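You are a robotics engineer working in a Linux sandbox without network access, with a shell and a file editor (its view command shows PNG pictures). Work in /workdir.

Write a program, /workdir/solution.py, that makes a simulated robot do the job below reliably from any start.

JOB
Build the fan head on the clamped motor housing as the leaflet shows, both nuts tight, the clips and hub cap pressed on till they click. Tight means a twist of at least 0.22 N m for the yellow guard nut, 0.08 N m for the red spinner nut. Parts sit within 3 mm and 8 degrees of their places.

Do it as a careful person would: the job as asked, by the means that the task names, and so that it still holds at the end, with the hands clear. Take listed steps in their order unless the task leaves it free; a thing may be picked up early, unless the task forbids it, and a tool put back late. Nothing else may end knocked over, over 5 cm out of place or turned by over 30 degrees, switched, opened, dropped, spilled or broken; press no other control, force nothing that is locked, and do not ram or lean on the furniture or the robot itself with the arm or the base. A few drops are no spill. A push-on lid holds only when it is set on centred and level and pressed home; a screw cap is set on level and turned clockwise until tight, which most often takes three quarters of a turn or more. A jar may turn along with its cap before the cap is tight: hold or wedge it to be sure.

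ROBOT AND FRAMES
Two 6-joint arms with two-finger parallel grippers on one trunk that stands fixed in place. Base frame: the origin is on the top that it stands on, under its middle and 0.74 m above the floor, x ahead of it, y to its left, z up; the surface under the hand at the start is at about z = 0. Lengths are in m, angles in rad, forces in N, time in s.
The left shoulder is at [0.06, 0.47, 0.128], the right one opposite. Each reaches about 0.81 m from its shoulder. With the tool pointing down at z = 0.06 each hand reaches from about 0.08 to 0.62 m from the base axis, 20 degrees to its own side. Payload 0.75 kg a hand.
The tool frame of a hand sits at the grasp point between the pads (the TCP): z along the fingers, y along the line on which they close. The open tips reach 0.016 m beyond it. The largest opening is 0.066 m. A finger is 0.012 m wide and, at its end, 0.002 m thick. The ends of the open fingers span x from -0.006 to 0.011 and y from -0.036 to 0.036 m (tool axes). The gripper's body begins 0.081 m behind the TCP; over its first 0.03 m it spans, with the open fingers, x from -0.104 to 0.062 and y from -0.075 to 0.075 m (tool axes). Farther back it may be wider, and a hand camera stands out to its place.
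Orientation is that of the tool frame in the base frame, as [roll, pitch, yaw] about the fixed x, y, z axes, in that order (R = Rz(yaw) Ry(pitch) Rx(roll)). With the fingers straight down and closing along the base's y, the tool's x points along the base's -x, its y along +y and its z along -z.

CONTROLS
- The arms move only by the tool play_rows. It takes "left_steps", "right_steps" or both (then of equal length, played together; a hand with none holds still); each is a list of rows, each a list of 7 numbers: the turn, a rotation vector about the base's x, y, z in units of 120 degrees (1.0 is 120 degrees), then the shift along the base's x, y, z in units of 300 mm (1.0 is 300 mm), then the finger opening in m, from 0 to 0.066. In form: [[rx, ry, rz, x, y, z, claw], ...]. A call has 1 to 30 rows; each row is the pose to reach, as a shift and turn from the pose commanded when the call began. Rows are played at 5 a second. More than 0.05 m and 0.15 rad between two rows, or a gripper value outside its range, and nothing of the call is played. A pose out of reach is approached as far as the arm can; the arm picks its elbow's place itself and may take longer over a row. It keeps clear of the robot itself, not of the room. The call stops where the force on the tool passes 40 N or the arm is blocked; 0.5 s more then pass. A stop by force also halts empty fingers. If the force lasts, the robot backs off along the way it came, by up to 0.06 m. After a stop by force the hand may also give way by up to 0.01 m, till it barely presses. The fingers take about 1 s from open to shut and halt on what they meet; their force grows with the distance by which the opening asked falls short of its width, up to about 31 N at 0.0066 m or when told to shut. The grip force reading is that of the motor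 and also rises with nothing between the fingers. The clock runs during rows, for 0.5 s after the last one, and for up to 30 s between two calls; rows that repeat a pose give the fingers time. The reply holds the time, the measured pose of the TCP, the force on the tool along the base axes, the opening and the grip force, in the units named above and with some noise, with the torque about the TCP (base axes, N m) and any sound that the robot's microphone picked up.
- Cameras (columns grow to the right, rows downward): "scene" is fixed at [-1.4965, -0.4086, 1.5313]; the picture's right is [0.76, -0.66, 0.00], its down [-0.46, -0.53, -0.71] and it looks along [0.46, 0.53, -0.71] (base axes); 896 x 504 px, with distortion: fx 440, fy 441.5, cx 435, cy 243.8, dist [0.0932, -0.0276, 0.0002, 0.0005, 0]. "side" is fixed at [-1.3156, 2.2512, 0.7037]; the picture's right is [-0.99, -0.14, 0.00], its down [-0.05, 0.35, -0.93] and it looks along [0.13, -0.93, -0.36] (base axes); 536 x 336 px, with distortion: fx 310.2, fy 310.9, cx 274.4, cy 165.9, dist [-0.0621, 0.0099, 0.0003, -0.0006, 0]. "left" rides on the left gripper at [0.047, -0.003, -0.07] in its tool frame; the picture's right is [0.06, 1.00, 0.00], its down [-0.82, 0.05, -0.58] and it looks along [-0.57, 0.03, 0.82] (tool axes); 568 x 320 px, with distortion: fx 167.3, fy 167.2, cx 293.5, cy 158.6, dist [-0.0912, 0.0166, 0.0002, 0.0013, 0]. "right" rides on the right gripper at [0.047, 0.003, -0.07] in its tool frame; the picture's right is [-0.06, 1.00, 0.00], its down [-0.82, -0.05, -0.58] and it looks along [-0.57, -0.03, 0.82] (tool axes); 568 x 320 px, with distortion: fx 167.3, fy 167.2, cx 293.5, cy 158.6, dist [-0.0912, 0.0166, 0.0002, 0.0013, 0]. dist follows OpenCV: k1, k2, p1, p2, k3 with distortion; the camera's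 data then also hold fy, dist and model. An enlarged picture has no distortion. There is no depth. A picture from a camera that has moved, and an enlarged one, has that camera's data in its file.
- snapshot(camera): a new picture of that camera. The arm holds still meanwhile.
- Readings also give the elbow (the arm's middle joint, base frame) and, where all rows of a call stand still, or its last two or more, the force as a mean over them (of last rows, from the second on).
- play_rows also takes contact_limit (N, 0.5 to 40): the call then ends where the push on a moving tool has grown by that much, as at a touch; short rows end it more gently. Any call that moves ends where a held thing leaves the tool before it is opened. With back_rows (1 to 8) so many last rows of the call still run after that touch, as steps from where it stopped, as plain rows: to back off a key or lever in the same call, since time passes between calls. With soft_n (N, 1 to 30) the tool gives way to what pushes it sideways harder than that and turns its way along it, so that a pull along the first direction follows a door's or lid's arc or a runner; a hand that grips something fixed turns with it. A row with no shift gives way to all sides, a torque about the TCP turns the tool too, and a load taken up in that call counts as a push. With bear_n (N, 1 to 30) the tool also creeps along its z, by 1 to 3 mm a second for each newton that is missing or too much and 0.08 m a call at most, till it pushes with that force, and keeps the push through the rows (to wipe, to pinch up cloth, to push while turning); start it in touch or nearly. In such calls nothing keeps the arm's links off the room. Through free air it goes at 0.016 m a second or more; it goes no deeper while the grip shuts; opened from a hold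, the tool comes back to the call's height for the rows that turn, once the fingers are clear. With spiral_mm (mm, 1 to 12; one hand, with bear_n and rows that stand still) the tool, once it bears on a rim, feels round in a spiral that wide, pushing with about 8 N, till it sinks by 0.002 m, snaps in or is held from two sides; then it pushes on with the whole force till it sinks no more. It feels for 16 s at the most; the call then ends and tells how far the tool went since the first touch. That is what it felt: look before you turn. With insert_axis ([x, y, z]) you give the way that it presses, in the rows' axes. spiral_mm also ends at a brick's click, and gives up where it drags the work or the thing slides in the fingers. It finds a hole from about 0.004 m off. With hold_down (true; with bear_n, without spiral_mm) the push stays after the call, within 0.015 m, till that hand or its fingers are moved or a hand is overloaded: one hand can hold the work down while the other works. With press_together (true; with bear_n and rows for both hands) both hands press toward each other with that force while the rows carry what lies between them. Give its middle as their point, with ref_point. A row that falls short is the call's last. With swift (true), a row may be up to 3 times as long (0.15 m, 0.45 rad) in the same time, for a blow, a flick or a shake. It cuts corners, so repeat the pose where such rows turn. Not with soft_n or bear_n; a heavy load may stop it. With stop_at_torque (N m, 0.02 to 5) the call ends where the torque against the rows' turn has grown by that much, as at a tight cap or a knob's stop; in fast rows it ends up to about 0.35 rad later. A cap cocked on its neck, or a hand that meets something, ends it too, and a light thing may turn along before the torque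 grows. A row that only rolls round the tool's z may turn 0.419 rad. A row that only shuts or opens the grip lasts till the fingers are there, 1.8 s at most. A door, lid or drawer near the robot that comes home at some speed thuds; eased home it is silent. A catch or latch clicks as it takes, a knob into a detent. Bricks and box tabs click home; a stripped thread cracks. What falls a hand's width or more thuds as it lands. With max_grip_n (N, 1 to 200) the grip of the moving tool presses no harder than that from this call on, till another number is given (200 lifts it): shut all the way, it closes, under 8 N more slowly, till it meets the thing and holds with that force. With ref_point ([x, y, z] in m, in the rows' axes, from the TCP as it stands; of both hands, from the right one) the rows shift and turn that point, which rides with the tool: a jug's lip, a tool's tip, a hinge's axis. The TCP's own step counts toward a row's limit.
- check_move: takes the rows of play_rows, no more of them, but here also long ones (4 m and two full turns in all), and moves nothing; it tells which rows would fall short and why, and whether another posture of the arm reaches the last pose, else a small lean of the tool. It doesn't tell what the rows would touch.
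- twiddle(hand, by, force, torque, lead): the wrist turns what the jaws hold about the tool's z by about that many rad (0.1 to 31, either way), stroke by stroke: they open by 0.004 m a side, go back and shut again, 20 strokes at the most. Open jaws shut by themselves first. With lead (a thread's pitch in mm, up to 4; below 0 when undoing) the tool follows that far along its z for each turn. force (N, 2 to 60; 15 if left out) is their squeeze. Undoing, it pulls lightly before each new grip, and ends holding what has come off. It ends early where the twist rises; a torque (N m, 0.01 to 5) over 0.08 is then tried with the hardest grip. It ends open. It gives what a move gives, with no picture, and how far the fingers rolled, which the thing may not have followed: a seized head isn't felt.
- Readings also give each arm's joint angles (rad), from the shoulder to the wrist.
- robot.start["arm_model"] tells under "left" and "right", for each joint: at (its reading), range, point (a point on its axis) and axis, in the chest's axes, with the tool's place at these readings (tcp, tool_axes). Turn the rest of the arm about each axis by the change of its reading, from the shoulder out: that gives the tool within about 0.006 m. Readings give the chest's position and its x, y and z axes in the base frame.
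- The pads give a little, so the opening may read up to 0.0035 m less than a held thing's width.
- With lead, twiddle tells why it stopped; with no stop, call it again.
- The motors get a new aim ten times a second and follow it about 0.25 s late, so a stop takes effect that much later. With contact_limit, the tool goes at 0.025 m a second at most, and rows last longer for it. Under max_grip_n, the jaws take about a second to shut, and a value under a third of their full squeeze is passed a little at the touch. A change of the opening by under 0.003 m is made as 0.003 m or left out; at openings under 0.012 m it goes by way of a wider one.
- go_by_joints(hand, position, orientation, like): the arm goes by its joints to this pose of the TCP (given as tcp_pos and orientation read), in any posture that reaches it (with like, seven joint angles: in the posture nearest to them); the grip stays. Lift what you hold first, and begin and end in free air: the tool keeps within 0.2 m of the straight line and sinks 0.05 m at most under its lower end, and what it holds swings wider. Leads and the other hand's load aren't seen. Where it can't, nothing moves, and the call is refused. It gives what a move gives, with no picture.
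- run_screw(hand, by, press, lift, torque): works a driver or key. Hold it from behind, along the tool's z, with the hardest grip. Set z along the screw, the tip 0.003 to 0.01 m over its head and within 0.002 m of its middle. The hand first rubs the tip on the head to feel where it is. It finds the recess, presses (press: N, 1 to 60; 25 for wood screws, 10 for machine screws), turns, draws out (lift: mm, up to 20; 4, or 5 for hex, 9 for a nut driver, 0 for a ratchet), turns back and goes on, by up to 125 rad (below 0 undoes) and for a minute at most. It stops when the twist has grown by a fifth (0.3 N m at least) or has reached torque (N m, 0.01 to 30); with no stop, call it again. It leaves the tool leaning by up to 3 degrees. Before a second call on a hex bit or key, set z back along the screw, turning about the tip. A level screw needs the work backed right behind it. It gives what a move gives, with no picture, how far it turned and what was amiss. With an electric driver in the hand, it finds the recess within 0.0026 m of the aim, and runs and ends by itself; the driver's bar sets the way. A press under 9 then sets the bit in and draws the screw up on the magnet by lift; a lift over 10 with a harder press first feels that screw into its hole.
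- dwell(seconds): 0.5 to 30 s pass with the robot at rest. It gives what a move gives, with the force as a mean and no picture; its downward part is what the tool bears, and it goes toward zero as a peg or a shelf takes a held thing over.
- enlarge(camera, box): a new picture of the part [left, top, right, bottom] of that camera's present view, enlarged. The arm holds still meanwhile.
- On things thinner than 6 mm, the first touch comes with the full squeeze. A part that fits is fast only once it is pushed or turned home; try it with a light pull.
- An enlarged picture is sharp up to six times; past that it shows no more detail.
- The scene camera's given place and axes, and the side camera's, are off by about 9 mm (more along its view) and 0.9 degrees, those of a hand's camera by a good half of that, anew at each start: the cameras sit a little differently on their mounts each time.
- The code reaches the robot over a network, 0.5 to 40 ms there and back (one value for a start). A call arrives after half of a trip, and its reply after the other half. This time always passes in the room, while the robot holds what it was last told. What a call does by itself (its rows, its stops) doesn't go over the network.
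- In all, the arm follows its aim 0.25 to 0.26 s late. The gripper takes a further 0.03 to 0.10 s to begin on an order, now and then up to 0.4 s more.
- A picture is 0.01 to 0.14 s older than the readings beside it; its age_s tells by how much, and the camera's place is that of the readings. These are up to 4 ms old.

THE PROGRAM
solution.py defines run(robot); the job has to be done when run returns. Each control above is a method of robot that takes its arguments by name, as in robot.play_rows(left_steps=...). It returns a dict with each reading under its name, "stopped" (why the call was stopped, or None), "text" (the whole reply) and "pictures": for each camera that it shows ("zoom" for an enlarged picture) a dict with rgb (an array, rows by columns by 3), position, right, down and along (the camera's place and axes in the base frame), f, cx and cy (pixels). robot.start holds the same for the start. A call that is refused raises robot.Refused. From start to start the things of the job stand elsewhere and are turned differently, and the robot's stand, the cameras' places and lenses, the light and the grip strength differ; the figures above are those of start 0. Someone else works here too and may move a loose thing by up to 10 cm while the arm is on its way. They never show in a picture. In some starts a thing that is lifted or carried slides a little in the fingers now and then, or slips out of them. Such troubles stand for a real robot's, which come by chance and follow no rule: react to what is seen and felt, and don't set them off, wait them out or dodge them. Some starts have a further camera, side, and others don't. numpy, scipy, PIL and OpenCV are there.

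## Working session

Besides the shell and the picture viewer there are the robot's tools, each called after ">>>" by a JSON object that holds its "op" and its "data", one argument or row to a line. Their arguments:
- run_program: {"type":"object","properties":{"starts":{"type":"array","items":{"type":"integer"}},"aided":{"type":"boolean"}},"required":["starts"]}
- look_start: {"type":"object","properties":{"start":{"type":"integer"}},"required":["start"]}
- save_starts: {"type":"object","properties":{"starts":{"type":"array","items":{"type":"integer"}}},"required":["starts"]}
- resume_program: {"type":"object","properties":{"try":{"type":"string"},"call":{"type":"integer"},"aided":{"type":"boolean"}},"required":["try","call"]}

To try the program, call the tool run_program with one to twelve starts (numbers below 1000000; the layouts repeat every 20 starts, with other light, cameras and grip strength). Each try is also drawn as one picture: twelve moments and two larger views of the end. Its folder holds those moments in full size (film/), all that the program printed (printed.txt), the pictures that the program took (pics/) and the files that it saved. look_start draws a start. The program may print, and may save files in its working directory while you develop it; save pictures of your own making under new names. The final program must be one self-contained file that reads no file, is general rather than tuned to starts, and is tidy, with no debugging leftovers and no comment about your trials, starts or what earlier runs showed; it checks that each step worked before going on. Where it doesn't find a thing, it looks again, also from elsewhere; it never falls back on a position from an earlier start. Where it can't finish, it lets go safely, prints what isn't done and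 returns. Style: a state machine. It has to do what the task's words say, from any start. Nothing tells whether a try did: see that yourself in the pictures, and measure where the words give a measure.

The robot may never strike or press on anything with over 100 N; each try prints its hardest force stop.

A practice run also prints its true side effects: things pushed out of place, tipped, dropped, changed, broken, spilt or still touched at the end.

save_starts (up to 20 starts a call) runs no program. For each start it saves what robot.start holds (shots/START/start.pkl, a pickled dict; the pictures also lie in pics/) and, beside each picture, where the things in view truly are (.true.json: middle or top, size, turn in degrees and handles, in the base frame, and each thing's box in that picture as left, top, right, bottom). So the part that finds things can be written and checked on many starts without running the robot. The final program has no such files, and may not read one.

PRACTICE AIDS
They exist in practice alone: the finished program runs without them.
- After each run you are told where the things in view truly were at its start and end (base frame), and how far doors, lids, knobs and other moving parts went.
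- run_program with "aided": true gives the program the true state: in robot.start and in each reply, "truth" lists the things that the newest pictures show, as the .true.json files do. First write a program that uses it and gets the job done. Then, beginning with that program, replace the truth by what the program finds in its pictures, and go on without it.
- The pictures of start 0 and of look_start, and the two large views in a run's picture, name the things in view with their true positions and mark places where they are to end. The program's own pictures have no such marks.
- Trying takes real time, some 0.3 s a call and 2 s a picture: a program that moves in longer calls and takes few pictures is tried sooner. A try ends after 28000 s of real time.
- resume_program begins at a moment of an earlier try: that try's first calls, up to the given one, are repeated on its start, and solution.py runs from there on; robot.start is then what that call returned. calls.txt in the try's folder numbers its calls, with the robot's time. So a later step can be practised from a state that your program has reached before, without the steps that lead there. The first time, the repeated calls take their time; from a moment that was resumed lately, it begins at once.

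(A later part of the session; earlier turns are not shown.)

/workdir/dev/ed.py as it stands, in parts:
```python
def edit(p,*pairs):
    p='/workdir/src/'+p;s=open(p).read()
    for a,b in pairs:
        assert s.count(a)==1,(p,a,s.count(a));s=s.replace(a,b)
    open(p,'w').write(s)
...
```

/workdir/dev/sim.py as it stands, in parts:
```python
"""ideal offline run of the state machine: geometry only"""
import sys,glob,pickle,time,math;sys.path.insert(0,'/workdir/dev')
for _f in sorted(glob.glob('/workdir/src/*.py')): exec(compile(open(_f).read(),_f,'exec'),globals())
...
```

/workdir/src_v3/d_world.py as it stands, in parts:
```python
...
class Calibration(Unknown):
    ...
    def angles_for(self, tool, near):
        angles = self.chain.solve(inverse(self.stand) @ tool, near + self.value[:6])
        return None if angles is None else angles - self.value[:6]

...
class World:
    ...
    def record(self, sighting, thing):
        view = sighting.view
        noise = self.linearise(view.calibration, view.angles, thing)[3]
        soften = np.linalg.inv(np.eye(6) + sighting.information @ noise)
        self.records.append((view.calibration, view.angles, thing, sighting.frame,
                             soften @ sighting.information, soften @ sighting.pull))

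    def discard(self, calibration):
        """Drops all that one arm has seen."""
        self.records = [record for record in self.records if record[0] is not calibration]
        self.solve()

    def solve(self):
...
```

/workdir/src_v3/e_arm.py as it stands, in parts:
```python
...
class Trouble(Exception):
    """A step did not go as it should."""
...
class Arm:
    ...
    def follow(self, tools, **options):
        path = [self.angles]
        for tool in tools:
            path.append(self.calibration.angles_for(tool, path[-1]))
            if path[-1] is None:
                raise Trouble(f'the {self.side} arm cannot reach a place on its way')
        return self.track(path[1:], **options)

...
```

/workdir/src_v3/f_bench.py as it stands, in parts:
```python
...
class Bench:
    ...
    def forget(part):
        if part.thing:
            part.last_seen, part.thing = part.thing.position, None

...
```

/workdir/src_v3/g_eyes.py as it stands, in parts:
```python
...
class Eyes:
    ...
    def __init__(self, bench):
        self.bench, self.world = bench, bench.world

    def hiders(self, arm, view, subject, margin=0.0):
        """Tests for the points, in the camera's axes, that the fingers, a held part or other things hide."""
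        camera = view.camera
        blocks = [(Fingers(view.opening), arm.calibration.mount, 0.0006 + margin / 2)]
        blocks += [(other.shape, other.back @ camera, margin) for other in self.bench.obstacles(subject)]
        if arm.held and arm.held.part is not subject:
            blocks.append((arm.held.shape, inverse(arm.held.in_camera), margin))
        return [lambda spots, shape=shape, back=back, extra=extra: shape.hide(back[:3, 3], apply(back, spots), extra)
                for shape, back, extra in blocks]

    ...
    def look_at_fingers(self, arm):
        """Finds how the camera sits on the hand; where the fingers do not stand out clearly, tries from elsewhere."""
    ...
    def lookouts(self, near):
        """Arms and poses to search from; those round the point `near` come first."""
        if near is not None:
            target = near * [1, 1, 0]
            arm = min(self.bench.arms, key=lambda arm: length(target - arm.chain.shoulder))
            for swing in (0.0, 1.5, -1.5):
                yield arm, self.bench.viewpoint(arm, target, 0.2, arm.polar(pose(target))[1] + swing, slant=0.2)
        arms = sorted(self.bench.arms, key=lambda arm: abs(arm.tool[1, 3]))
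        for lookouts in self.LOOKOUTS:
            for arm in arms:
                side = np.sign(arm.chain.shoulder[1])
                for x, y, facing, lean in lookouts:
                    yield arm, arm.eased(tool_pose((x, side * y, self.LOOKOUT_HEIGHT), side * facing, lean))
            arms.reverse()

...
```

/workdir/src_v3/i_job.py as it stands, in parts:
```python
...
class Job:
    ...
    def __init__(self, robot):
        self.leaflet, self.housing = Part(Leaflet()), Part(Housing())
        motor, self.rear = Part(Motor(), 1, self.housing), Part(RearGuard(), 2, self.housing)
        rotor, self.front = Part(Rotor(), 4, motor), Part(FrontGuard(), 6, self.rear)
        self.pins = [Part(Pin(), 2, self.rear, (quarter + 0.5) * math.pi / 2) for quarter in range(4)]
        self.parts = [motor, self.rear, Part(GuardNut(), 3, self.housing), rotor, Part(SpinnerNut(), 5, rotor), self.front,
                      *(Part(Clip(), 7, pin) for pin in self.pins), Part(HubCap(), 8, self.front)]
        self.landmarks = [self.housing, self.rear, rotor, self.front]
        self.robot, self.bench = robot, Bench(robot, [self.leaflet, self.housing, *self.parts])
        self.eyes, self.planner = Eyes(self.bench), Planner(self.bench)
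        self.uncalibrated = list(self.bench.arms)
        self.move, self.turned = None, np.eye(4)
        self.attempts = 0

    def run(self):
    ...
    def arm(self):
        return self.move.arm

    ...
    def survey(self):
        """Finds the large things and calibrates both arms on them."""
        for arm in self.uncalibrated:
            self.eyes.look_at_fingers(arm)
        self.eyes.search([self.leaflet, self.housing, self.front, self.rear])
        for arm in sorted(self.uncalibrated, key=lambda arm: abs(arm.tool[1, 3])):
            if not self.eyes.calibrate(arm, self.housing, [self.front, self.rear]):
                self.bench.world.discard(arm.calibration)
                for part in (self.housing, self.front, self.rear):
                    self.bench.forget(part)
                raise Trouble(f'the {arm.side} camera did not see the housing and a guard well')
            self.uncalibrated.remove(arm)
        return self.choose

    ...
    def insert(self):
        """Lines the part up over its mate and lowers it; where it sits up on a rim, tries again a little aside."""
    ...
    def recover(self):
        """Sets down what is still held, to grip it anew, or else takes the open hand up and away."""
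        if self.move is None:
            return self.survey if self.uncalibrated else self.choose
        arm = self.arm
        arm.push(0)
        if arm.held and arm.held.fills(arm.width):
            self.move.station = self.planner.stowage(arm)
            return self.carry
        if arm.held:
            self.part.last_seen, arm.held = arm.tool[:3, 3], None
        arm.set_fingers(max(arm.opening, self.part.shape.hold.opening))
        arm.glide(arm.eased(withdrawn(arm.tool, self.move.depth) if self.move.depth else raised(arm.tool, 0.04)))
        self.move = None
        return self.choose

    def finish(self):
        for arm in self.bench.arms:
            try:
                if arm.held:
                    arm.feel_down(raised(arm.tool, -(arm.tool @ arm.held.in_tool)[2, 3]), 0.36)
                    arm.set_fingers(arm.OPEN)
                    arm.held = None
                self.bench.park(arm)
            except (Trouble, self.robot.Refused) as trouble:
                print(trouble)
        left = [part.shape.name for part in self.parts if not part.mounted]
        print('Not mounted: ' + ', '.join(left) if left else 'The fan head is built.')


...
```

```bash
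cd /workdir; cat src/b_shapes.py
```

```text
# ---------------------------------------------------------------- shapes
# Each shape draws, in its own frame (origin under its middle, z up), the edges that an eye sees of it.
# An edge's kind names what its inner side has more of than its outer side; 'any' contrast will do for some.

class Outline:
    def __init__(self, eye):
        self.eye = eye
        self.pieces = []

    def add(self, points, along, outward, kind, seen=True):
        size = points.shape
        self.pieces.append((points, np.broadcast_to(along, size), np.broadcast_to(outward, size),
                            np.full(size[0], kind, object), np.broadcast_to(seen, size[0])))

    def ring(self, radius, z, kind, half=None, at=(0.0, 0.0), count=40, hole=False, where=None):
        """A level circle; `half` keeps only its 'near' or its 'far' side."""
        angles = (np.arange(count) + 0.5) * 2 * math.pi / count
        radial = np.c_[np.cos(angles), np.sin(angles), np.zeros(count)]
        points = radial * radius + [at[0], at[1], z]
        sight = self.eye - points
        facing = np.sum(sight * radial, 1) / np.linalg.norm(sight, axis=1)
        seen = {None: True, 'near': facing > 0.08, 'far': facing < -0.01}[half]
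        if where is not None:
            seen = seen & where(angles)
        self.add(points, np.cross(UP, radial), -radial if hole else radial, kind, seen)

    def line(self, first, second, outward, kind, count=8, seen=True):
        first, second = np.array(first, float), np.array(second, float)
        share = (np.arange(count)[:, None] + 0.5) / count
        self.add(first + share * (second - first), (second - first) / length(second - first), outward, kind, seen)

    def flanks(self, radius, low, high, kind, at=(0.0, 0.0), count=6):
        """The two side edges of an upright cylinder."""
        away = self.eye[:2] - at
        spread = math.acos(min(1.0, radius / max(length(away), 1e-6)))
        steep = length(away) - radius > 0.15 * abs(self.eye[2] - high)
        for side in (-1, 1):
            radial = heading(math.atan2(away[1], away[0]) + side * spread)
            foot = radial * radius + [at[0], at[1], 0]
            self.line(foot + UP * low, foot + UP * high, radial, kind, count, steep)

    def drum(self, radius, height, kind, bevel=0.0):
        """The silhouette of a standing cylinder with a bevelled top edge."""
        self.ring(radius, height - bevel, kind, 'far')
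        self.ring(radius, 0.0, kind, 'near')
        self.flanks(radius, 0.001, height - bevel - 0.001, kind)

    def arrays(self):
        return [np.concatenate(column) for column in zip(*self.pieces)]


def around(count, distance, angle, radius, low, high):
    """Upright cylinders, evenly spaced on a circle."""
    return [(*heading(angle + 2 * math.pi * i / count)[:2] * distance, radius, low, high) for i in range(count)]


def behind_cylinders(cylinders, eye, points, margin=0.0):
    """Which points lie behind one of the upright cylinders; all in the cylinders' frame."""
    hidden = np.zeros(len(points), bool)
    sight = eye - points
    rise = np.where(np.abs(sight[:, 2]) < 1e-6, 1e-6, sight[:, 2])
    for x, y, radius, low, high in cylinders:
        ends = (np.array([[low - margin], [high + margin]]) - points[:, 2]) / rise
        first, last = np.maximum(ends.min(0), 0), np.minimum(ends.max(0), 1)
        offset = points[:, :2] - [x, y]
        nearest = -np.sum(offset * sight[:, :2], 1) / (np.sum(sight[:, :2] ** 2, 1) + 1e-12)
        gap = offset + np.clip(nearest, first, last)[:, None] * sight[:, :2]
        hidden |= (first < last) & (np.linalg.norm(gap, axis=1) < radius + margin)
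    return hidden


def behind_block(faces, eye, points, margin=0.0):
    """Which points lie behind a convex block, whose faces are given as outward normal and distance."""
    faces = np.array(faces, float)
    pace = (points - eye) @ faces[:, :3].T + 1e-12
    meets = (faces[:, 3] + margin - faces[:, :3] @ eye) / pace
    return np.where(pace < 0, meets, 0).max(1) < np.where(pace > 0, meets, 1).min(1)


class Cue:
    """What gives a shape away from afar: a colour at some height, in rings (inner, outer, weight) round its middle."""

    def __init__(self, kind, height, *rings):
        self.kind, self.height, self.rings = kind, height, rings

    def stencil(self, x, y):
        radius = np.hypot(x, y)
        return [((inner <= radius) & (radius < outer), weight) for inner, outer, weight in self.rings]


class StripCue(Cue):
    """The same for a straight edge across x: the rings are strips, and the ends count, too."""

    def __init__(self, kind, half, *strips):
        super().__init__(kind, 0.0, *strips)
        self.half = half

    def stencil(self, x, y):
        areas = [((near <= x) & (x < far) & (np.abs(y) < self.half), weight) for near, far, weight in self.rings]
        return areas + [((0 <= x) & (x < 0.02) & (np.abs(y - side * (self.half + 0.025)) < 0.015), -0.3) for side in (-1, 1)]


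class Hold:
    """How a part is gripped: its width there, how low the finger tips may go, and how high they touch it."""

    def __init__(self, width, floor, depth, spare=0.012, out=0.0, sag=0.008):
        self.width, self.floor, self.depth = width, floor, depth
        self.out, self.sag = out, sag       # how far off its middle it is gripped, and how far it may then droop
        self.opening = min(width + spare, 0.066)


class Fit:
    """How a part goes on its base. `z`, `out` and `yaw` give its seat there, to within `play`. The other heights are
    above that seat: it is lowered from `clear`, meets its mate at `mouth`, and comes to `rest` before it is fastened."""

    def __init__(self, z, mouth, clear=0.0, rest=0.0, out=0.0, yaw=0.0, play=0.0007, thread=None, snaps=False):
        self.z, self.out, self.yaw, self.play = z, out, yaw, play
        self.mouth, self.clear, self.rest = mouth, max(mouth, clear), rest
        self.thread, self.snaps = thread, snaps


class Thread:
    """A nut's pitch, and the twists as the wrist reads them: that end its run, that will do, and that is aimed at."""

    def __init__(self, pitch, snug, enough, aim):
        self.pitch, self.snug, self.enough, self.aim = pitch, snug, enough, aim


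class Shape:
    period = None   # turn about z after which it looks the same; None if it is round
    solids = ()     # upright cylinders (x, y, radius, low, high) that hide its own edges
    bulk = ()       # upright cylinders that enclose it
    keyed = None    # turn about z after which it fits its seat again; None if it fits at any turn
    fit = None
    rough = 0.00015     # how far its true edges stray from the drawn ones
    sure = 0.65         # the share of its edges that has to fit for it to be known by them

    def hide(self, eye, points, margin=0.0):
        """Which of the points, given in its frame, lie behind it."""
        return behind_cylinders(self.solids or self.bulk, eye, points, margin)

    def distance(self, points):
        """How far each of the points, given in its frame, is from it."""
        x, y, radius, low, high = np.array(self.bulk).T[:, :, None]
        aside = np.sqrt((points[:, 0] - x) ** 2 + (points[:, 1] - y) ** 2) - radius
        return box_distance(aside, np.maximum(points[:, 2] - high, low - points[:, 2])).min(0)


class Housing(Shape):
    name = 'motor housing'
    period = math.pi
    board_x, board_y, board_z = 0.0596, 0.0697, 0.0133
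    radius, shoulder = 0.0356, 0.0688
    bore, neck, top = 0.0153, 0.0188, 0.0857
    size = 0.085
    cue = Cue('pale', shoulder, (0, 0.034, 1), (0.048, 0.062, -1))
    solids = ([(0, 0, 0.034, 0.045, 0.071), (0, 0, 0.032, 0.015, 0.045), (0, 0, 0.0185, 0.073, 0.086), (0.040, 0, 0.018, 0.030, 0.058)]
              + [(x, y, 0.013, 0.015, 0.042) for x in (-0.01, 0.01) for y in (-0.044, 0.044)])
    bulk = [(0, 0, radius, 0, 0.072), (0, 0, neck, 0, top), (0.036, 0, 0.02, 0.028, 0.06)]
    clamp = (0.018, 0.057, 0.042)

    def distance(self, points):
        boxes = [box_distance(*(np.abs(points) - half).T) for half in ((self.board_x, self.board_y, self.board_z), self.clamp)]
        return np.min([*boxes, super().distance(points)], 0)

    def draw(self, out):
        x, y, z = self.board_x, self.board_y, self.board_z
        for side in (-1, 1):
            out.line((side * x, -y, z), (side * x, y, z), (side, 0, 0), 'bright', 20)
            out.line((-x, side * y, z), (x, side * y, z), (0, side, 0), 'bright', 20)
        out.ring(self.radius, self.shoulder, 'white', 'far', count=56, where=lambda a: np.cos(a) < 0.85)
        out.ring(self.radius, self.shoulder, 'white', 'near', count=40, where=lambda a: np.cos(a) < 0.85)
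        out.ring(self.bore, self.top, 'white', hole=True, count=32)


class RearGuard(Shape):
    name = 'grey rear guard'
    period = keyed = math.pi / 2
    plate, plate_z, hole = 0.041, 0.0036, 0.0206
    rim_in, rim_out, rim_z = 0.0922, 0.0966, 0.0307
    tab_end, tab_half, tab_z = 0.1159, 0.0089, 0.0302
    pin_ring, pin_radius, pin_top, top = 0.107, 0.003, 0.044, 0.044
    size = 0.118
    cue = Cue('pale', 0.02, (0, 0.016, -0.3), (0.026, 0.098, 1.6), (0.106, 0.125, -1.3))
    bulk = ([(0, 0, rim_out, 0, rim_z)] + around(4, pin_ring, math.pi / 4, 0.011, 0.026, tab_z)
            + around(4, pin_ring, math.pi / 4, pin_radius, tab_z, pin_top))
    hold = Hold(rim_out - rim_in, 0.0205, 0.009, out=(rim_in + rim_out) / 2, sag=0.12)
    fit = Fit(0.070, 0.0157, clear=0.0555)

    def hide(self, eye, points, margin=0.0):
        """The plate hides what lies under it, but for its hole."""
        share = (self.plate_z - points[:, 2:]) / (eye[2] - points[:, 2:] + 1e-12)
        crossing = points + share * (eye - points)
        return ((share[:, 0] > 0) & (np.hypot(crossing[:, 0], crossing[:, 1]) < self.plate + margin)
                & (np.abs(crossing[:, :2]).max(1) > self.hole - margin))

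    def draw(self, out):
        def between_tabs(angles):
            return np.abs(wrap(angles - math.pi / 4, math.pi / 2)) > 0.14
        out.ring(self.rim_out, self.rim_z, 'white', 'far', count=96, where=between_tabs)
        out.ring(self.rim_out, self.rim_z, 'white', 'near', count=64, where=between_tabs)
        out.ring(self.rim_in, self.rim_z, 'white', count=64, hole=True)
        for quarter in range(4):
            normal, side = heading(quarter * math.pi / 2), heading((quarter + 1) * math.pi / 2)
            middle = normal * self.hole + UP * self.plate_z
            out.line(middle - side * 0.018, middle + side * 0.018, -normal, 'white', 8)
            radial, across = heading((quarter + 0.5) * math.pi / 2), heading((quarter + 1.5) * math.pi / 2)
            root, end = radial * (self.rim_out + 0.003) + UP * self.tab_z, radial * self.tab_end + UP * self.tab_z
            out.line(end - across * 0.007, end + across * 0.007, radial, 'white', 4)
            for sign in (-1, 1):
                edge = sign * across * self.tab_half
                out.line(root + edge, end + edge - radial * 0.001, sign * across, 'white', 5)


class FrontGuard(Shape):
    name = 'white front guard'
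    period = keyed = math.pi / 2
    rim_out, rim_z, rim_low = 0.0966, 0.0059, 0.0053
    eye_ring, eye_out, eye_in, eye_z = 0.107, 0.009, 0.0036, 0.0036
    boss, boss_low, boss_edge, top = 0.0168, 0.040, 0.049, 0.051
    size = 0.117
    cue = Cue('pale', 0.02, (0, 0.025, 0.3), (0.026, 0.094, 1.0), (0.106, 0.125, -1.3))
    solids = ((0, 0, 0.085, 0.008, 0.022), (0, 0, 0.06, 0.022, 0.036), (0, 0, 0.0165, 0.042, 0.050))
    bulk = ([(0, 0, rim_out, 0, 0.012), (0, 0, 0.093, 0, 0.022), (0, 0, 0.084, 0, 0.030), (0, 0, 0.068, 0, 0.037),
             (0, 0, 0.045, 0, boss_low), (0, 0, boss, 0, top)] + around(4, eye_ring, math.pi / 4, eye_out, 0, eye_z))
    hold = Hold(2 * boss, 0.0425, 0.006)
    fit = Fit(0.031, 0.013, clear=0.031)

    def draw(self, out):
        def between_eyes(angles):
            return np.abs(wrap(angles - math.pi / 4, math.pi / 2)) > 0.1
        out.ring(self.rim_out, self.rim_z, 'white', 'far', count=80, where=between_eyes)
        out.ring(self.rim_out, self.rim_low, 'white', 'near', count=80, where=between_eyes)
        out.ring(self.boss, self.boss_edge, 'white', 'near', count=32)
        for quarter in range(4):
            angle = (quarter + 0.5) * math.pi / 2
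            at = heading(angle)[:2] * self.eye_ring
            out.ring(self.eye_out, self.eye_z, 'white', at=at, count=16, where=lambda a: np.cos(a - angle) > -0.6)
            out.ring(self.eye_in, self.eye_z, 'white', at=at, count=10, hole=True)


class Pin(Shape):
    """A pin of the rear guard in an eye of the front guard; its origin is on the eye, and its x points outward."""
    name = 'guard pin'
    period = 2 * math.pi
    size, top, tab_end, tab_half, tab_top, tab_low = 0.01, 0.0094, 0.009, 0.0091, -0.0048, -0.0078
    eye_in, eye_out, eye_low, rough = 0.0038, 0.009, -0.004, 0.00025
    solids = ((0, 0, 0.0026, 0.0003, top), (0, 0, 0.0084, -0.0035, -0.0005))
    fit = Fit(0.035, 0.0, out=RearGuard.pin_ring, play=0.0018)

    def draw(self, out):
        out.ring(self.eye_out, 0.0, 'any', count=36, where=lambda a: np.cos(a) > -0.6)
        out.ring(self.eye_out, self.eye_low, 'any', 'near', count=36, where=lambda a: np.cos(a) > -0.6)
        out.ring(self.eye_in, 0.0, 'white', count=14, hole=True)
        x, y = self.tab_end, self.tab_half
        z = self.tab_low if out.eye[0] > x else self.tab_top
        out.line((x, -0.007, z), (x, 0.007, z), (1, 0, 0), 'any', 10)
        for side in (-1, 1):
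            z = self.tab_low if side * out.eye[1] > y else self.tab_top
            out.line((-0.002, side * y, z), (0.007, side * y, z), (0, side, 0), 'any', 6)


class Motor(Shape):
    name = 'fan motor'
    period = keyed = math.pi
    radius, flat, body_top, bevel, foot, foot_inset = 0.014, 0.0111, 0.0371, 0.001, 0.0051, 0.0002
    collar, collar_top = 0.008, 0.0472
    shaft, top = 0.003, 0.077
    size = 0.014
    cue = Cue('brass', 0.044, (0, 0.008, 1), (0.013, 0.022, -1))
    solids = ((0, 0, 0.0072, 0.039, 0.0465), (0, 0, 0.0025, 0.047, 0.077))
    bulk = [(0, 0, radius, 0, top)]     # wide all the way up, lest the shaft pass between the points of a hull
    hold = Hold(2 * collar, 0.0395, 0.007)
    fit = Fit(0.0485, 0.0372, yaw=math.pi / 2)

    def draw(self, out):
        out.ring(self.collar, self.collar_top, 'any', count=28)
        out.ring(self.collar, self.body_top, 'brass', 'near', count=24)
        out.flanks(self.collar, self.body_top + 0.001, self.collar_top - 0.001, 'any', count=5)
        out.flanks(self.shaft, self.collar_top + 0.001, self.collar_top + 0.014, 'any', count=8)
        self.section(out, 0.0, self.body_top - self.bevel, 'any', None)
        self.section(out, 0.0, self.foot, 'dark', 'near', hole=True)
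        self.section(out, self.foot_inset, 0.0, 'dark', 'near')

    def section(self, out, inset, z, kind, half, hole=False):
        """The outline of the body: a circle with two flats."""
        out.ring(self.radius - inset, z, kind, half, count=48, hole=hole, where=lambda a: np.abs(np.sin(a)) < 0.74)
        for side in (-1, 1):
            y = side * (self.flat - inset)
            out.line((-0.0075, y, z), (0.0075, y, z), (0, -side if hole else side, 0), kind, 10,
                     half is None or side * (out.eye[1] - y) > 0.01)


class GuardNut(Shape):
    name = 'yellow guard nut'
    radius, bore, top, bevel, crown = 0.0263, 0.0195, 0.0121, 0.0007, 0.0255
    size, rough = radius, 0.0003
    cue = Cue('yellow', 0.008, (0, 0.012, -0.5), (0.018, 0.027, 1), (0.033, 0.042, -0.5))
    bulk = [(0, 0, radius, 0, top)]
    hold = Hold(2 * radius, 0.0045, 0.007, spare=0.014)
    fit = Fit(0.0738, 0.0119, clear=0.0517, rest=0.008, thread=Thread(0.0025, 0.15, 0.3, 0.42))

    def draw(self, out):
        out.drum(self.radius, self.top, 'yellow', self.bevel)
        out.ring(self.bore, self.top, 'yellow', 'near', hole=True, where=lambda a: self.sees_through(out.eye, a, 1))
        out.ring(self.bore, 0.0, 'yellow', 'far', hole=True, where=lambda a: self.sees_through(out.eye, a, 0))
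        out.ring(self.bore, self.top, 'bright', 'far', hole=True)

    def sees_through(self, eye, angles, level):
        points = np.c_[np.cos(angles) * self.bore, np.sin(angles) * self.bore, np.full(len(angles), level * self.top)]
        sight = eye - points
        other = points + sight * (1 - 2 * level) * self.top / sight[:, 2:]
        return np.linalg.norm(other[:, :2], axis=1) < self.bore - 0.001


class Rotor(Shape):
    name = 'teal rotor'
    period = 2 * math.pi / 3
    hub, bore, top, bevel = 0.0159, 0.00315, 0.01936, 0.00165
    blade = np.array([[17.5, 12.6, 10.1], [29.4, 24.0, 10.5], [42.8, 38.2, 10.0], [52.9, 42.1, 9.4], [64.1, 38.3, 8.1],
                      [73.6, 26.1, 6.7], [77.3, 8.7, 5.2], [73.3, -7.5, 3.6], [65.2, -17.0, 2.7], [54.6, -21.6, 2.3],
                      [39.5, -20.6, 1.9], [18.7, -12.4, 1.8]]) / 1000
    size = 0.079
    cue = Cue('teal', 0.008, (0, 0.016, 0.5), (0.035, 0.072, 1.0), (0.083, 0.1, -1.5))
    solids = ((0, 0, 0.0135, 0.001, 0.018),)
    bulk = [(0, 0, hub, 0, top)] + around(3, 0.05, 0.2, 0.032, 0, 0.0105)
    hold = Hold(2 * hub, 0.0120, 0.0065)
    fit = Fit(0.0472, 0.0298)

    def draw(self, out):
        out.ring(self.bore, self.top, 'bright', hole=True, count=24)
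        out.ring(self.hub, self.top - self.bevel, 'bright', 'near', count=32)
        for third in range(3):
            corners = self.blade @ turn(UP * third * self.period).T
            for first, second in zip(corners, corners[1:]):
                out.line(first, second, np.cross(UP, second - first) / length(second - first), 'teal', 3)


class SpinnerNut(Shape):
    name = 'red spinner nut'
    radius, top, bevel = 0.0121, 0.015, 0.0034
    size, rough = radius, 0.0004
    cue = Cue('red', 0.009, (0, 0.011, 1), (0.018, 0.027, -1))
    bulk = [(0, 0, radius, 0, top)]
    hold = Hold(2 * radius, 0.0035, 0.008)
    fit = Fit(0.0203, 0.0095, rest=0.0053, thread=Thread(0.00125, 0.08, 0.13, 0.2))

    def draw(self, out):
        out.drum(self.radius, self.top, 'red', self.bevel)


class Clip(Shape):
    name = 'blue guard clip'
    radius, top, bevel, crown = 0.00745, 0.014, 0.0015, 0.006
    size = radius
    cue = Cue('blue', 0.008, (0, 0.007, 1), (0.014, 0.022, -1))
    bulk = [(0, 0, radius, 0, top)]
    hold = Hold(2 * radius, 0.004, 0.008)
    fit = Fit(0.0, 0.009, rest=0.002, play=0.0018, snaps=True)

    def draw(self, out):
        out.drum(self.radius, self.top, 'blue', self.bevel)
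        out.ring(self.radius, self.top - self.bevel, 'any', count=24)
        out.ring(self.crown, self.top, 'any', count=20)


class HubCap(Shape):
    name = 'teal hub cap'
    radius, top, bevel = 0.0214, 0.0144, 0.0015
    badge_in, badge_out, badge_z = 0.0109, 0.0140, 0.0144
    size = radius
    cue = Cue('teal', 0.009, (0, 0.02, 1), (0.028, 0.04, -2))
    bulk = [(0, 0, radius, 0, top)]
    hold = Hold(2 * radius, 0.004, 0.008)
    fit = Fit(0.0402, 0.0108, rest=0.0018, snaps=True)

    def draw(self, out):
        out.drum(self.radius, self.top, 'teal', self.bevel)
        out.ring(self.badge_in, self.badge_z, 'teal', count=24)
        out.ring(self.badge_out, self.badge_z, 'teal', count=24, hole=True)


class Leaflet(Shape):
    """The card leans back along its x; its origin is the middle of its foot."""
    name = 'leaflet'
    period = 0.6
    half, top, slant, prop = 0.21, 0.265, 0.45, 0.193
    size, rough, sure = 0.25, 0.001, 0.82
    cue = StripCue('pale', half, (0.002, 0.07, 1), (-0.04, -0.002, -1))

    def draw(self, out):
        crest = np.array([self.top * math.tan(self.slant), 0, self.top])
        left = np.array([0, self.half, 0])
        out.line(-left, left, -crest, 'white', 40)
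        out.line(crest - left, crest + left, crest, 'white', 16)
        for side in (-1, 1):
            out.line(side * left, side * left + crest * 0.25, side * left, 'white', 10)
            out.line(side * left + crest * 0.25, side * left + crest, side * left, 'white', 10)

    def hide(self, eye, points, margin=0.0):
        faces = [(-math.cos(self.slant), 0, math.sin(self.slant), 0), (1, 0, 0, self.prop),
                 (0, 1, 0, self.half), (0, -1, 0, self.half), (0, 0, 1, self.top)]
        return behind_block(faces, eye, points, margin)

    def distance(self, points):
        x, y, z = points.T
        before = z * math.sin(self.slant) - x * math.cos(self.slant)
        return box_distance(np.maximum(before, x - self.prop), np.abs(y) - self.half, z - self.top)


class Stand(Shape):
    """The robot's own mast and the feet of its arms."""
    size = top = 0.6
    bulk = [(0, 0, 0.016, 0, top), (0, 0, 0.036, 0, 0.1), (0, 0, 0.053, 0, 0.045), (0.06, 0.47, 0.07, 0, 0.15), (0.06, -0.47, 0.07, 0, 0.15)]


class Fingers(Shape):
    """The two finger ends, in the tool's frame."""
    name = 'fingers'
    period = math.pi
    tip, near, far, gap, thickness = 0.016, 0.0087, -0.0010, -0.00016, 0.002
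    middle = (near + far) / 2
    back_x, back_y, outer_x, outer_y = -0.362, 0.101, 0.198, 0.442     # slopes of the edges away from the tip

    def __init__(self, opening):
        self.opening = opening

    def draw(self, out):
        for side in (-1, 1):
            inner = side * (self.opening / 2 + self.gap)
            near, far = np.array([self.near, inner, self.tip]), np.array([self.far, inner, self.tip])
            corner = near + [0, side * self.thickness, 0]
            back = np.array([self.back_x, side * self.back_y, -1])
            outer = np.array([self.outer_x, side * self.outer_y, -1])
            out.line(near - [0.001, 0, 0], far + [0.001, 0, 0], UP, 'dark', 8)
            out.line(far + back * 0.002, far + back * 0.030, (-1, 0, 0), 'dark', 14)
            out.line(corner + outer * 0.001, corner + outer * 0.022, (0, side, 0), 'dark', 14)

    def hide(self, eye, points, margin=0.0006):
        hidden = np.zeros(len(points), bool)
        half = self.opening / 2
        for side in (-1, 1):
            finger = np.array([(0, 0, 1, 0), (-1, 0, -self.back_x, -self.far), (1, 0, self.outer_x, self.near),
                               (0, -side, -self.back_y, -half), (0, side, self.outer_y, half + self.thickness)])
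            finger[:, 3] += finger[:, 2] * self.tip
            carriage = [(1, 0, 0, 0.021), (0, 0, 1, -0.034), (0, -side, 0, -half - 0.012)]
            hidden |= behind_block(finger, eye, points, margin) | behind_block(carriage, eye, points, margin)
        return hidden

    def hull(self):
        """Points all over the fingers, the gripper's body and the wrist."""
        points = []
        for rise in (0, 0.004, 0.008, 0.013, 0.019, 0.026, 0.034, 0.044, 0.056, 0.07, 0.085):
            for x in np.linspace(self.far + self.back_x * rise, self.near + self.outer_x * rise, 3):
                for y in (0, min(self.thickness + self.outer_y * rise, 0.075 - self.opening / 2)):
                    points += [(x, side * (self.opening / 2 + y), self.tip - rise) for side in (-1, 1)]
        points += [(x, y, z) for x in np.linspace(-0.104, 0.062, 10) for y in np.linspace(-0.075, 0.075, 9)
                   for z in (-0.081, -0.125) if z > -0.1 or x in (-0.104, 0.062) or abs(y) == 0.075]
        points += [(x, y, -0.062) for x in (0.035, 0.066) for y in (-0.022, 0.022)]
        points += [(x, y, -0.21) for x in (-0.045, 0.045) for y in (-0.045, 0.045)]
        return np.array(points)
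```

```bash
cd /workdir; cat src/h_plan.py src/d_world.py
```

```text
# ---------------------------------------------------------------- choosing parts, arms and grips

class Station:
    """A place where a part is taken or left, with what stands round it and the height that it is come to from."""
    LEANS = (0.0, 0.15, -0.15, 0.3, -0.3, 0.45, -0.45, 0.62, -0.62)
    STEEP_LEANS = (0.72, -0.72, -0.82)      # to reach under the fan
    FACINGS = 24

    def __init__(self, shape, frame, obstacles, mishaps=(), seat=False):
        self.shape, self.frame, self.seat = shape, frame, seat
        self.mishaps = [tool for tool in mishaps if length(tool[:3, 3] - frame[:3, 3]) < shape.size + shape.top + 0.04]
        middle = apply(frame, [UP * shape.top / 2])
        self.obstacles = [other for other in obstacles if clearance(middle, [other]) > 0]
        self.hull = Fingers(shape.hold.width + 0.006 if seat else shape.hold.opening).hull()
        self.rise = shape.fit.clear + 0.004 if seat else 0.02
        self.known = {}

    def grips(self):
        """Poses of the tool, in the part's frame, that grip it. A nut's upright grip has it on the wrist's axis."""
        hold = self.shape.hold
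        corners = [(x, 0, Fingers.tip) for x in (Fingers.far, Fingers.near)]
        for lean in self.LEANS + (() if self.seat else self.STEEP_LEANS):
            pad = np.array([0.0 if self.shape.fit.thread and not lean else 0.0033, 0, Fingers.tip - hold.depth / 2])
            tool = tool_pose((0, 0, 0), 0.0, lean)
            tool[:3, 3] = -apply(tool, pad) * [1, 1, 0] + UP * (hold.floor - apply(tool, corners)[:, 2].min())
            for facing in np.arange(self.FACINGS) * 2 * math.pi / self.FACINGS:
                if not (hold.out and abs(wrap(facing - math.pi / 4, math.pi / 2)) < 0.3):
                    for side in (-1, 1) if hold.out else (0,):
                        yield lean, side, facing, level_pose(0, 0, 0, facing) @ tool @ pose((0, side * hold.out, 0))

    def touches(self):
        """Poses of the tool, in the part's frame, with the shut finger tips on its top; their long edge stays level."""
        for lean in (0.0, 0.06, -0.06, 0.12, -0.12, 0.2, -0.2):
            tool = pose(rotation=pointing_down(0.0) @ turn([lean, 0, 0]))
            tool[:3, 3] = UP * self.shape.top - apply(tool, (Fingers.middle, -0.01 * tool[2, 1], Fingers.tip))
            for facing in np.arange(self.FACINGS) * 2 * math.pi / self.FACINGS:
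                yield abs(lean), level_pose(0, 0, 0, facing) @ tool

    def strain(self, arm, tool):
        strain = arm.strain(tool)
        if strain == math.inf:
            return strain
        shun = sum(3 * math.exp(-3 * length(step_between(mishap, tool)[3:]) ** 2) for mishap in self.mishaps)
        return max(strain, arm.strain(raised(tool, self.rise))) + 12 * (1 + tool[2, 2]) + shun

    def access(self, tool):
        """The gap left on the way to this pose, and for how far that way has to run along the fingers, under something."""
        points = apply(tool, self.hull)
        gap = min(clearance(points + UP * 0.002, self.obstacles), points[self.hull[:, 2] < -0.02, 2].min())
        best = (min(gap, headroom(points, self.obstacles)) if gap > 0.001 else gap, 0.0)
        for depth in () if self.seat or tool[2, 2] < -0.95 else (0.045, 0.075):
            if gap > 0.001 and best[0] < min(gap, 0.006):
                drawn = [points - tool[:3, 2] * (depth - short) for short in (0.03, 0.015, 0.0)]
                gap = min(gap, 0.006, clearance(np.vstack(drawn), self.obstacles))
                best = max(best, (min(gap, headroom(drawn[-1], self.obstacles)), depth), key=RATING)
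        return best

    def crowding(self, tool):
        gap = self.access(tool)[0]
        return 5 * math.exp(-gap / 0.005) if gap > 0.001 else math.inf

    def easiest(self, arm, options):
        """Of options (kind, tool pose, choice), the effort and choice of each kind's easiest."""
        best = {}
        for strain, kind, tool, choice in sorted(((self.strain(arm, option[1]), *option) for option in options), key=RATING):
            to_beat = best.get(kind, (math.inf,))[0]
            if strain + 0.2 < to_beat:
                effort = strain + self.crowding(tool)
                if effort < to_beat:
                    best[kind] = effort, choice
        return best

    def ways(self, arm, keyed):
        """The easiest grip of each kind; grips of one kind differ only by a turn that the part may be given."""
        if (arm, keyed) not in self.known:
            self.known[arm, keyed] = self.easiest(arm, [
                ((lean, side, keyed and round(wrap(facing + 0.001, keyed), 2)), self.frame @ grip, grip)
                for lean, side, facing, grip in self.grips() if not (lean and self.seat and self.shape.fit.thread)])
        return self.known[arm, keyed]

    def best_turn(self, arm):
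        """The effort and turn with which the arm best leaves here what it holds."""
        period = self.seat and self.shape.keyed or 2 * math.pi / self.FACINGS
        turns = [level_pose(0, 0, 0, period * i) for i in range(round(2 * math.pi / period))]
        options = [(None, self.frame @ turned @ inverse(arm.held.in_tool), turned) for turned in turns]
        return self.easiest(arm, options).get(None, (math.inf, None))


class Move:
    """Taking a part with one arm and grip from one station to another; with no source, pushing it where it is."""

    def __init__(self, effort=math.inf, part=None, arm=None, grip=None, source=None, station=None):
        self.effort, self.part, self.arm, self.grip, self.source, self.station = effort, part, arm, grip, source, station

    def depth(self):
        return self.source.access(self.source.frame @ self.grip)[1] if self.source else 0.0

    def short_of_grip(self, distance):
        """The pose of the tool this far above its grip, or back along the fingers if the part lies under something."""
        tool = self.part.thing.frame @ self.grip
        return self.arm.eased(withdrawn(tool, distance) if self.depth else raised(tool, distance))

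    def __lt__(self, other):
        return self.effort < other.effort


class Planner:
    DETOUR = 4.0    # effort of setting a part down and gripping it anew
    SPOTS = [(x, y) for x in np.arange(0.10, 0.5, 0.04) for y in np.arange(-0.36, 0.37, 0.04)]

    def __init__(self, bench):
        self.bench = bench

    def scene(self, part):
        """What stands on the bench when this part's turn has come."""
        earlier = [other for other in self.bench.parts if other.step < part.step and not other.mounted]
        return self.bench.obstacles(part, *earlier) + [Obstacle(other.shape, other.seat) for other in earlier]

    def source(self, part, later=False):
        return Station(part.shape, part.thing.frame, self.scene(part) if later else self.bench.obstacles(part), part.mishaps)

    def seat(self, part):
        return Station(part.shape, part.seat, self.scene(part), part.mishaps, seat=True)

    def ease(self, station):
        """The effort of the easiest grip there."""
        return min((effort for arm in self.bench.arms for effort, _ in station.ways(arm, None).values()), default=math.inf)

    def route(self, part, source, station):
        keyed = part.shape.keyed if station.seat else None
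        moves = [Move(effort + station.ways(arm, keyed)[kind][0], part, arm, grip, source, station)
                 for arm in self.bench.arms for kind, (effort, grip) in source.ways(arm, keyed).items()
                 if kind in station.ways(arm, keyed)]
        return min(moves, default=Move())

    def spots(self, part, arms):
        """Free places on the bench, now and later; those that the given arms reach best come first."""
        shape, obstacles = part.shape, self.bench.obstacles(part) + self.scene(part)
        ring = np.array([heading(angle) * shape.size + UP * z for angle in np.arange(0, 6.28, 0.4) for z in (0.005, 0.05, 0.09)])
        rated = []
        for spot in self.SPOTS:
            gap = clearance(ring + [*spot, 0], obstacles, 0.07)
            if gap > 0.03 and clearance(np.array([[*spot, 0.005]]), obstacles, 2 * shape.size) > shape.size:
                reaches = [length(spot - arm.chain.shoulder[:2]) for arm in arms]
                rated.append((sum(max(0, reach - 0.5, 0.34 - reach) for reach in reaches) - gap, spot))
        return [Station(shape, level_pose(*spot, 0), obstacles) for _, spot in sorted(rated, key=RATING)[:8]]

    def detour(self, part, source, seat):
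        """The best move to a free place from which the part can then be taken to its seat."""
        takers, givers = ([arm for arm in self.bench.arms if station.ways(arm, None)] for station in (source, seat))
        teams = [[arm] for arm in takers if arm in givers] or [self.bench.arms]
        best = Move()
        for team in teams if takers else []:
            for station in self.spots(part, team)[:8 // len(teams)]:
                move = self.route(part, source, station)
                if move < best:
                    move.effort += self.DETOUR + self.route(part, station, seat).effort
                    best = min(best, move)
        return best

    def thrust(self, part, seat):
        """The most upright way to bear on the part."""
        options = [(lean, part.thing.frame @ touch, touch) for lean, touch in seat.touches()]
        return min((Move(effort + 15 * lean, part, arm, touch, None, seat) for arm in self.bench.arms
                    for lean, (effort, touch) in seat.easiest(arm, options).items()), default=Move())

    def plan(self, part):
        source, seat = self.source(part), self.seat(part)
        if part.shape.fit.snaps and part.sits(0.004):
            return self.thrust(part, seat)
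        move = self.route(part, source, seat)
        return move if move.effort < self.ease(source) + self.DETOUR + 1 else min(move, self.detour(part, source, seat))

    def allot(self, parts):
        """Gives like parts those of their bases that suit them best; returns the part to take next."""
        lodged = [part for part in parts if part.lodged]
        if lodged or len(parts) == 1:
            return (lodged or parts)[0]
        bases, seats = [part.base for part in parts], [self.seat(part) for part in parts]
        efforts = [[min(self.route(part, source, seat).effort, 2 * self.DETOUR) + length((source.frame - seat.frame)[:2, 3]) ** 2
                    for seat in seats] for part, source in zip(parts, map(self.source, parts))]
        order = min(itertools.permutations(range(len(parts))), key=lambda order: sum(row[i] for row, i in zip(efforts, order)))
        for part, i in zip(parts, order):
            part.base = bases[i]
        return min(((row[i], part) for part, row, i in zip(parts, efforts, order)), key=RATING)[1]

    def clear_up(self, parts):
        """A move for one of these parts that would be hard to get at when its turn has come, if there is one."""
        for part in parts:
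            source = self.source(part)
            if self.ease(self.source(part, later=True)) > self.ease(source) + self.DETOUR / 2:
                move = self.detour(part, source, self.seat(part))
                if move.part:
                    return move
        return None

    def stowage(self, arm):
        """The best free place to set down what the arm holds."""
        options = [(station.best_turn(arm)[0], station) for station in self.spots(arm.held.part, [arm])]
        effort, station = min(options, key=RATING, default=(math.inf, None))
        if effort == math.inf:
            raise Trouble(f'there is no free place for the {arm.held.shape.name}')
        return station

# ---------------------------------------------------------------- what is known about arms and things

class Unknown:
    """A few numbers that the pictures are to tell, with how far off they may be at first."""

    def __init__(self, sigma):
        self.sigma = np.array(sigma, float)
        self.value = np.zeros(len(sigma))
        self.index = None


class Thing(Unknown):
    """A shape that rests near the frame `anchor`, on the bench or on the thing `base`."""

    def __init__(self, shape, anchor, base=None, shift=0.02, spin=0.2, rise=0.0002, tilt=0.001):
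        super().__init__([shift, shift, rise, tilt, tilt, spin if shape.period else 1e-5])
        self.shape, self.anchor, self.base = shape, anchor, base

    @property
    def frame(self):
        own = nudged(self.anchor, self.value)
        return own if self.base is None else self.base.frame @ own

    @property
    def stack(self):
        return [self] + ([] if self.base is None else self.base.stack)

    @property
    def position(self):
        return self.frame[:3, 3]


class Calibration(Unknown):
    """How an arm truly differs from its readings: joint offsets, camera mount, and the stand of its foot."""

    def __init__(self, start, side):
        super().__init__([0.025, 0.01, 0.01, 0.07, 0.045, 0.07] + [0.003, 0.003, 0.007, 0.005, 0.005, 0.005]
                         + [0.005, 0.005, 0.004, 0.006, 0.006])
        self.chain = Chain(start, side)
        self.drawn_mount = inverse(tool_reading(start, side)) @ camera_pose(start['pictures'][side])

    @property
    def mount(self):
        return nudged(self.drawn_mount, self.value[6:12])

    @property
    def stand(self):
        return nudged(pose(self.chain.shoulder), np.r_[self.value[12:], 0]) @ pose(-self.chain.shoulder)

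    def tool(self, angles):
        return self.stand @ self.chain.forward(angles + self.value[:6])[0]

    def angles_for(self, tool, near):
        angles = self.chain.solve(inverse(self.stand) @ tool, near + self.value[:6])
        return None if angles is None else angles - self.value[:6]

    def camera(self, angles):
        """The camera's pose, and how it moves in its own axes with each of the unknowns."""
        tool, jacobian, _ = self.chain.forward(angles + self.value[:6])
        mount = self.mount
        camera = self.stand @ tool @ mount
        back = tool[:3, :3].T
        joints = carry_step(inverse(mount)) @ np.vstack([back @ jacobian[:3], back @ jacobian[3:]])
        stand = carry_step(inverse(camera) @ pose(self.chain.shoulder))[:, :5]
        return camera, np.hstack([joints, np.eye(6), stand])


class World:
    """Weighs all sightings together to place the things and to calibrate the arms."""
    VIEW_NOISE = np.diag([0.00015] * 3 + [0.0006] * 3) ** 2
    SHAPE_NOISE = np.diag([0.0001] * 3 + [0.003] * 3) ** 2

    def __init__(self):
        self.unknowns, self.records = [], []
        self.covariance = np.zeros((0, 0))

    def admit(self, unknown):
        known, more = len(self.covariance), len(unknown.sigma)
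        unknown.index = np.arange(known, known + more)
        self.unknowns.append(unknown)
        self.covariance = np.pad(self.covariance, (0, more))
        self.covariance[unknown.index, unknown.index] = unknown.sigma ** 2
        return unknown

    def doubt(self, unknown):
        return np.sqrt(self.covariance[unknown.index, unknown.index])

    def linearise(self, calibration, angles, thing):
        """The thing's frame in the camera's axes (the tool's, if there is no thing), its slopes and its noise."""
        if thing is None:
            frame = inverse(calibration.mount)
            return frame, -carry_step(calibration.mount), calibration.index[6:12], self.SHAPE_NOISE * 0.25
        camera, slopes = calibration.camera(angles)
        back = inverse(thing.frame)
        carry = carry_step(back @ camera)
        slopes = np.hstack([-carry @ slopes, np.eye(6)] + [carry_step(back @ base.frame) for base in thing.stack[1:]])
        index = np.concatenate([unknown.index for unknown in (calibration, *thing.stack)])
        return inverse(back @ camera), slopes, index, carry @ self.VIEW_NOISE @ carry.T + self.SHAPE_NOISE

    def expect(self, view, thing):
        """Where the view should show the thing, and how uncertain that is."""
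        frame, slopes, index, noise = self.linearise(view.calibration, view.angles, thing)
        return frame, slopes @ self.covariance[np.ix_(index, index)] @ slopes.T + noise

    def expect_at(self, view, frame, shift, spin):
        """The same for a new thing at `frame`, which this very view hints at to within `shift`."""
        camera, slopes = view.calibration.camera(view.angles)
        frame = inverse(camera) @ frame
        slopes, index = carry_step(inverse(frame)) @ slopes, view.calibration.index
        spread = slopes @ self.covariance[np.ix_(index, index)] @ slopes.T + np.diag([1, 1, 0.001, 0.005, 0.005, spin]) ** 2
        across = np.linalg.svd(inverse(frame)[None, :3, 3])[2][1:] @ np.eye(3, 6)
        gain = spread @ across.T @ np.linalg.inv(across @ spread @ across.T + shift ** 2 * np.eye(2))
        spread = spread - gain @ across @ spread
        return frame, (spread + spread.T) / 2

    def record(self, sighting, thing):
        view = sighting.view
        noise = self.linearise(view.calibration, view.angles, thing)[3]
        soften = np.linalg.inv(np.eye(6) + sighting.information @ noise)
        self.records.append((view.calibration, view.angles, thing, sighting.frame,
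                             soften @ sighting.information, soften @ sighting.pull))

    def discard(self, calibration):
        """Drops all that one arm has seen."""
        self.records = [record for record in self.records if record[0] is not calibration]
        self.solve()

    def solve(self):
        sigma = np.concatenate([unknown.sigma for unknown in self.unknowns])
        for attempt in range(6):
            hessian = np.diag(sigma ** -2.0)
            gradient = -np.concatenate([unknown.value for unknown in self.unknowns]) / sigma ** 2
            for calibration, angles, thing, seen, information, pull in self.records:
                frame, slopes, index, _ = self.linearise(calibration, angles, thing)
                miss = step_between(frame, seen)
                weight = 1 / (1 + miss @ information @ miss / 40) if attempt else 1.0
                hessian[np.ix_(index, index)] += weight * slopes.T @ information @ slopes
                gradient[index] += weight * slopes.T @ (information @ miss + pull)
            self.covariance = np.linalg.inv(hessian * sigma * sigma[:, None]) * sigma * sigma[:, None]
            step = self.covariance @ gradient
            for unknown in self.unknowns:
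                unknown.value += step[unknown.index]
            if attempt and np.abs(step).max() < 0.002:
                break
```

```bash
cd /workdir; python3 - <<'E'
import sys; sys.path.insert(0,'/workdir/dev')
from ed import *
edit('b_shapes.py',("    size = 0.118\n","    size, sure = 0.118, 0.78\n"),("    size = 0.117\n","    size, sure = 0.117, 0.78\n"))
edit('e_arm.py',("""            path.append(self.calibration.angles_for(tool, path[-1]))
            if path[-1] is None:
                raise Trouble(f'the {self.side} arm cannot reach a place on its way')
""","""            angles = self.calibration.angles_for(tool, path[-1])
            if angles is None:
                raise Trouble(f'the {self.side} arm cannot reach a place on its way')
            path.append(np.clip(angles, *(self.chain.limits + [0.04, -0.04]).T))
"""))
edit('d_world.py',('''    def discard(self, calibration):
        """Drops all that one arm has seen."""
        self.records = [record for record in self.records if record[0] is not calibration]
        self.solve()
''','''    def discard(self):
        """Drops all that has been seen."""
        self.records = []
        self.solve()
'''))
edit('g_eyes.py',("""        self.bench, self.world = bench, bench.world

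""","""        self.bench, self.world = bench, bench.world
        self.rounds = list(self.LOOKOUTS)

    def start_afresh(self):
        \"\"\"Forgets everything, as one thing may have been taken for another, and will search from other places first.\"\"\"
        self.world.discard()
        self.rounds.reverse()
        for part in self.bench.parts:
            part.thing = None

"""),("for lookouts in self.LOOKOUTS:","for lookouts in self.rounds:"))
edit('i_job.py',("""        self.uncalibrated = list(self.bench.arms)
        self.move, self.turned = None, np.eye(4)
        self.attempts = 0
""","""        self.move, self.turned = None, np.eye(4)
        self.surveyed, self.attempts = False, 0
"""),("""        for arm in self.uncalibrated:
            self.eyes.look_at_fingers(arm)""","""        for arm in self.bench.arms:
            self.eyes.look_at_fingers(arm)"""),
("sorted(self.uncalibrated, key","sorted(self.bench.arms, key"),
("""                self.bench.world.discard(arm.calibration)
                for part in (self.housing, self.front, self.rear):
                    self.bench.forget(part)
""",""),("""            self.uncalibrated.remove(arm)
""","""        self.surveyed, self.attempts = True, 0
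"""),("""        if self.move is None:
            return self.survey if self.uncalibrated else self.choose
""","""        if not self.surveyed:
            self.eyes.start_afresh()
            return self.survey
        if self.move is None:
            return self.choose
"""))
E
grep -n "uncalibrated\|discard\|doubt(" src/*.py dev/devlib.py dev/x4.py dev/sim.py; sh dev/mk.sh; cat dev/x4.py | head -120
```

```text
src/d_world.py:86:    def doubt(self, unknown):
src/d_world.py:124:    def discard(self):
src/g_eyes.py:22:        self.world.discard()

def _force(a): return np.array(ROBOT.last[a.side + '_contact_force'])
STATE = ['']
def _wrap_arm(name, show):
    f = getattr(Arm, name)
    def g(a, *args, **k):
        r = f(a, *args, **k); show(a, r, *args, **k); return r
    setattr(Arm, name, g)
def _h(): return 'h %.1f' % (JOB.height * 1e3) if JOB.move and JOB.arm.held and STATE[0] in ('insert', 'set_down', 'press', 'screw') else ''
_wrap_arm('glide', lambda a, r, goal, *x, **k: log('  glide', _h(), 'miss', (a.tool[:3, 3] - goal[:3, 3]) * 1e3, step_between(goal, a.tool)[3:] * 1e3, 'F', _force(a), 'w %.1f' % (a.width * 1e3)))
_wrap_arm('trim', lambda a, r, goal, point, *x, **k: log('  trim', _h(), 'miss', (apply(a.tool, point) - apply(goal, point)) * 1e3, step_between(goal, a.tool)[3:] * 1e3, 'F', _force(a)))
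_wrap_arm('push', lambda a, r, f, *x: log('  push', f, _h(), 'F', _force(a), 'at', a.tool[:3, 3] * 1e3, a.heard[-8:], 'w %.1f' % (a.width * 1e3)))
_wrap_arm('roll', lambda a, r, *x, **k: log('  roll', r, _h(), 'q %.2f' % a.angles[5], 'T', a.wrench[5], 'F', _force(a), 'w %.1f' % (a.width * 1e3)))
_wrap_arm('wind', lambda a, r, *x, **k: log('  wind', 'q %.3f' % a.angles[5], 'T', a.wrench[5]))
_wrap_arm('set_fingers', lambda a, r, o: log('  fingers %.1f' % (a.width * 1e3)))
def _wrap_state(name):
    f = getattr(Job, name)
    def g(j):
        STATE[0] = name
        if name in ('choose', 'insert', 'screw', 'press'): checkpoint(j, '%03d_%s' % (ROBOT.n, name))
        log('STATE', name, j.move and j.part.shape.name if name != 'choose' else '')
        try: r = f(j)
        except Trouble as e: log('TROUBLE', name, e); raise
        if name == "choose" and r in (j.approach, j.measure):
            m = j.move; log('MOVE', m.part.shape.name, m.arm.side, 'effort %.1f' % m.effort, 'from', m.part.thing.position * 1e3, 'to', 'seat' if m.station.seat else m.station.frame[:2, 3] * 1e3, 'lean %.2f' % math.asin(m.grip[2, 0]), '' if m.source else 'TAMP')
        if name in ('grasp', 'lift', 'carry') and j.arm.held: t = j.arm.held.in_tool; log('  held', t[:3, 3] * 1e3, t[:3, 2] * 1e3)
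        if name == 'verify' and j.move.station.seat: log('HOME', j.part.shape.name, (j.part.thing.position - (j.part.base.seat @ j.part.place)[:3, 3]) * 1e3, j.part.thing.frame[:2, 2] * 1e3)
        return r
    g.__name__ = name; setattr(Job, name, g)
for _n in 'survey choose measure approach grasp lift carry set_down insert press tamp screw release verify recover finish'.split(): _wrap_state(_n)
def main(robot):
    global JOB
    if RESUME:
        JOB = restore(RESUME); [a.__dict__.setdefault('aimed', a.angles) for a in JOB.bench.arms]; name = RESUME[:-4].split('_')[-1]; JOB.survey = getattr(JOB, name); JOB.run()
    else:
        JOB = Job(robot); JOB.run()
```

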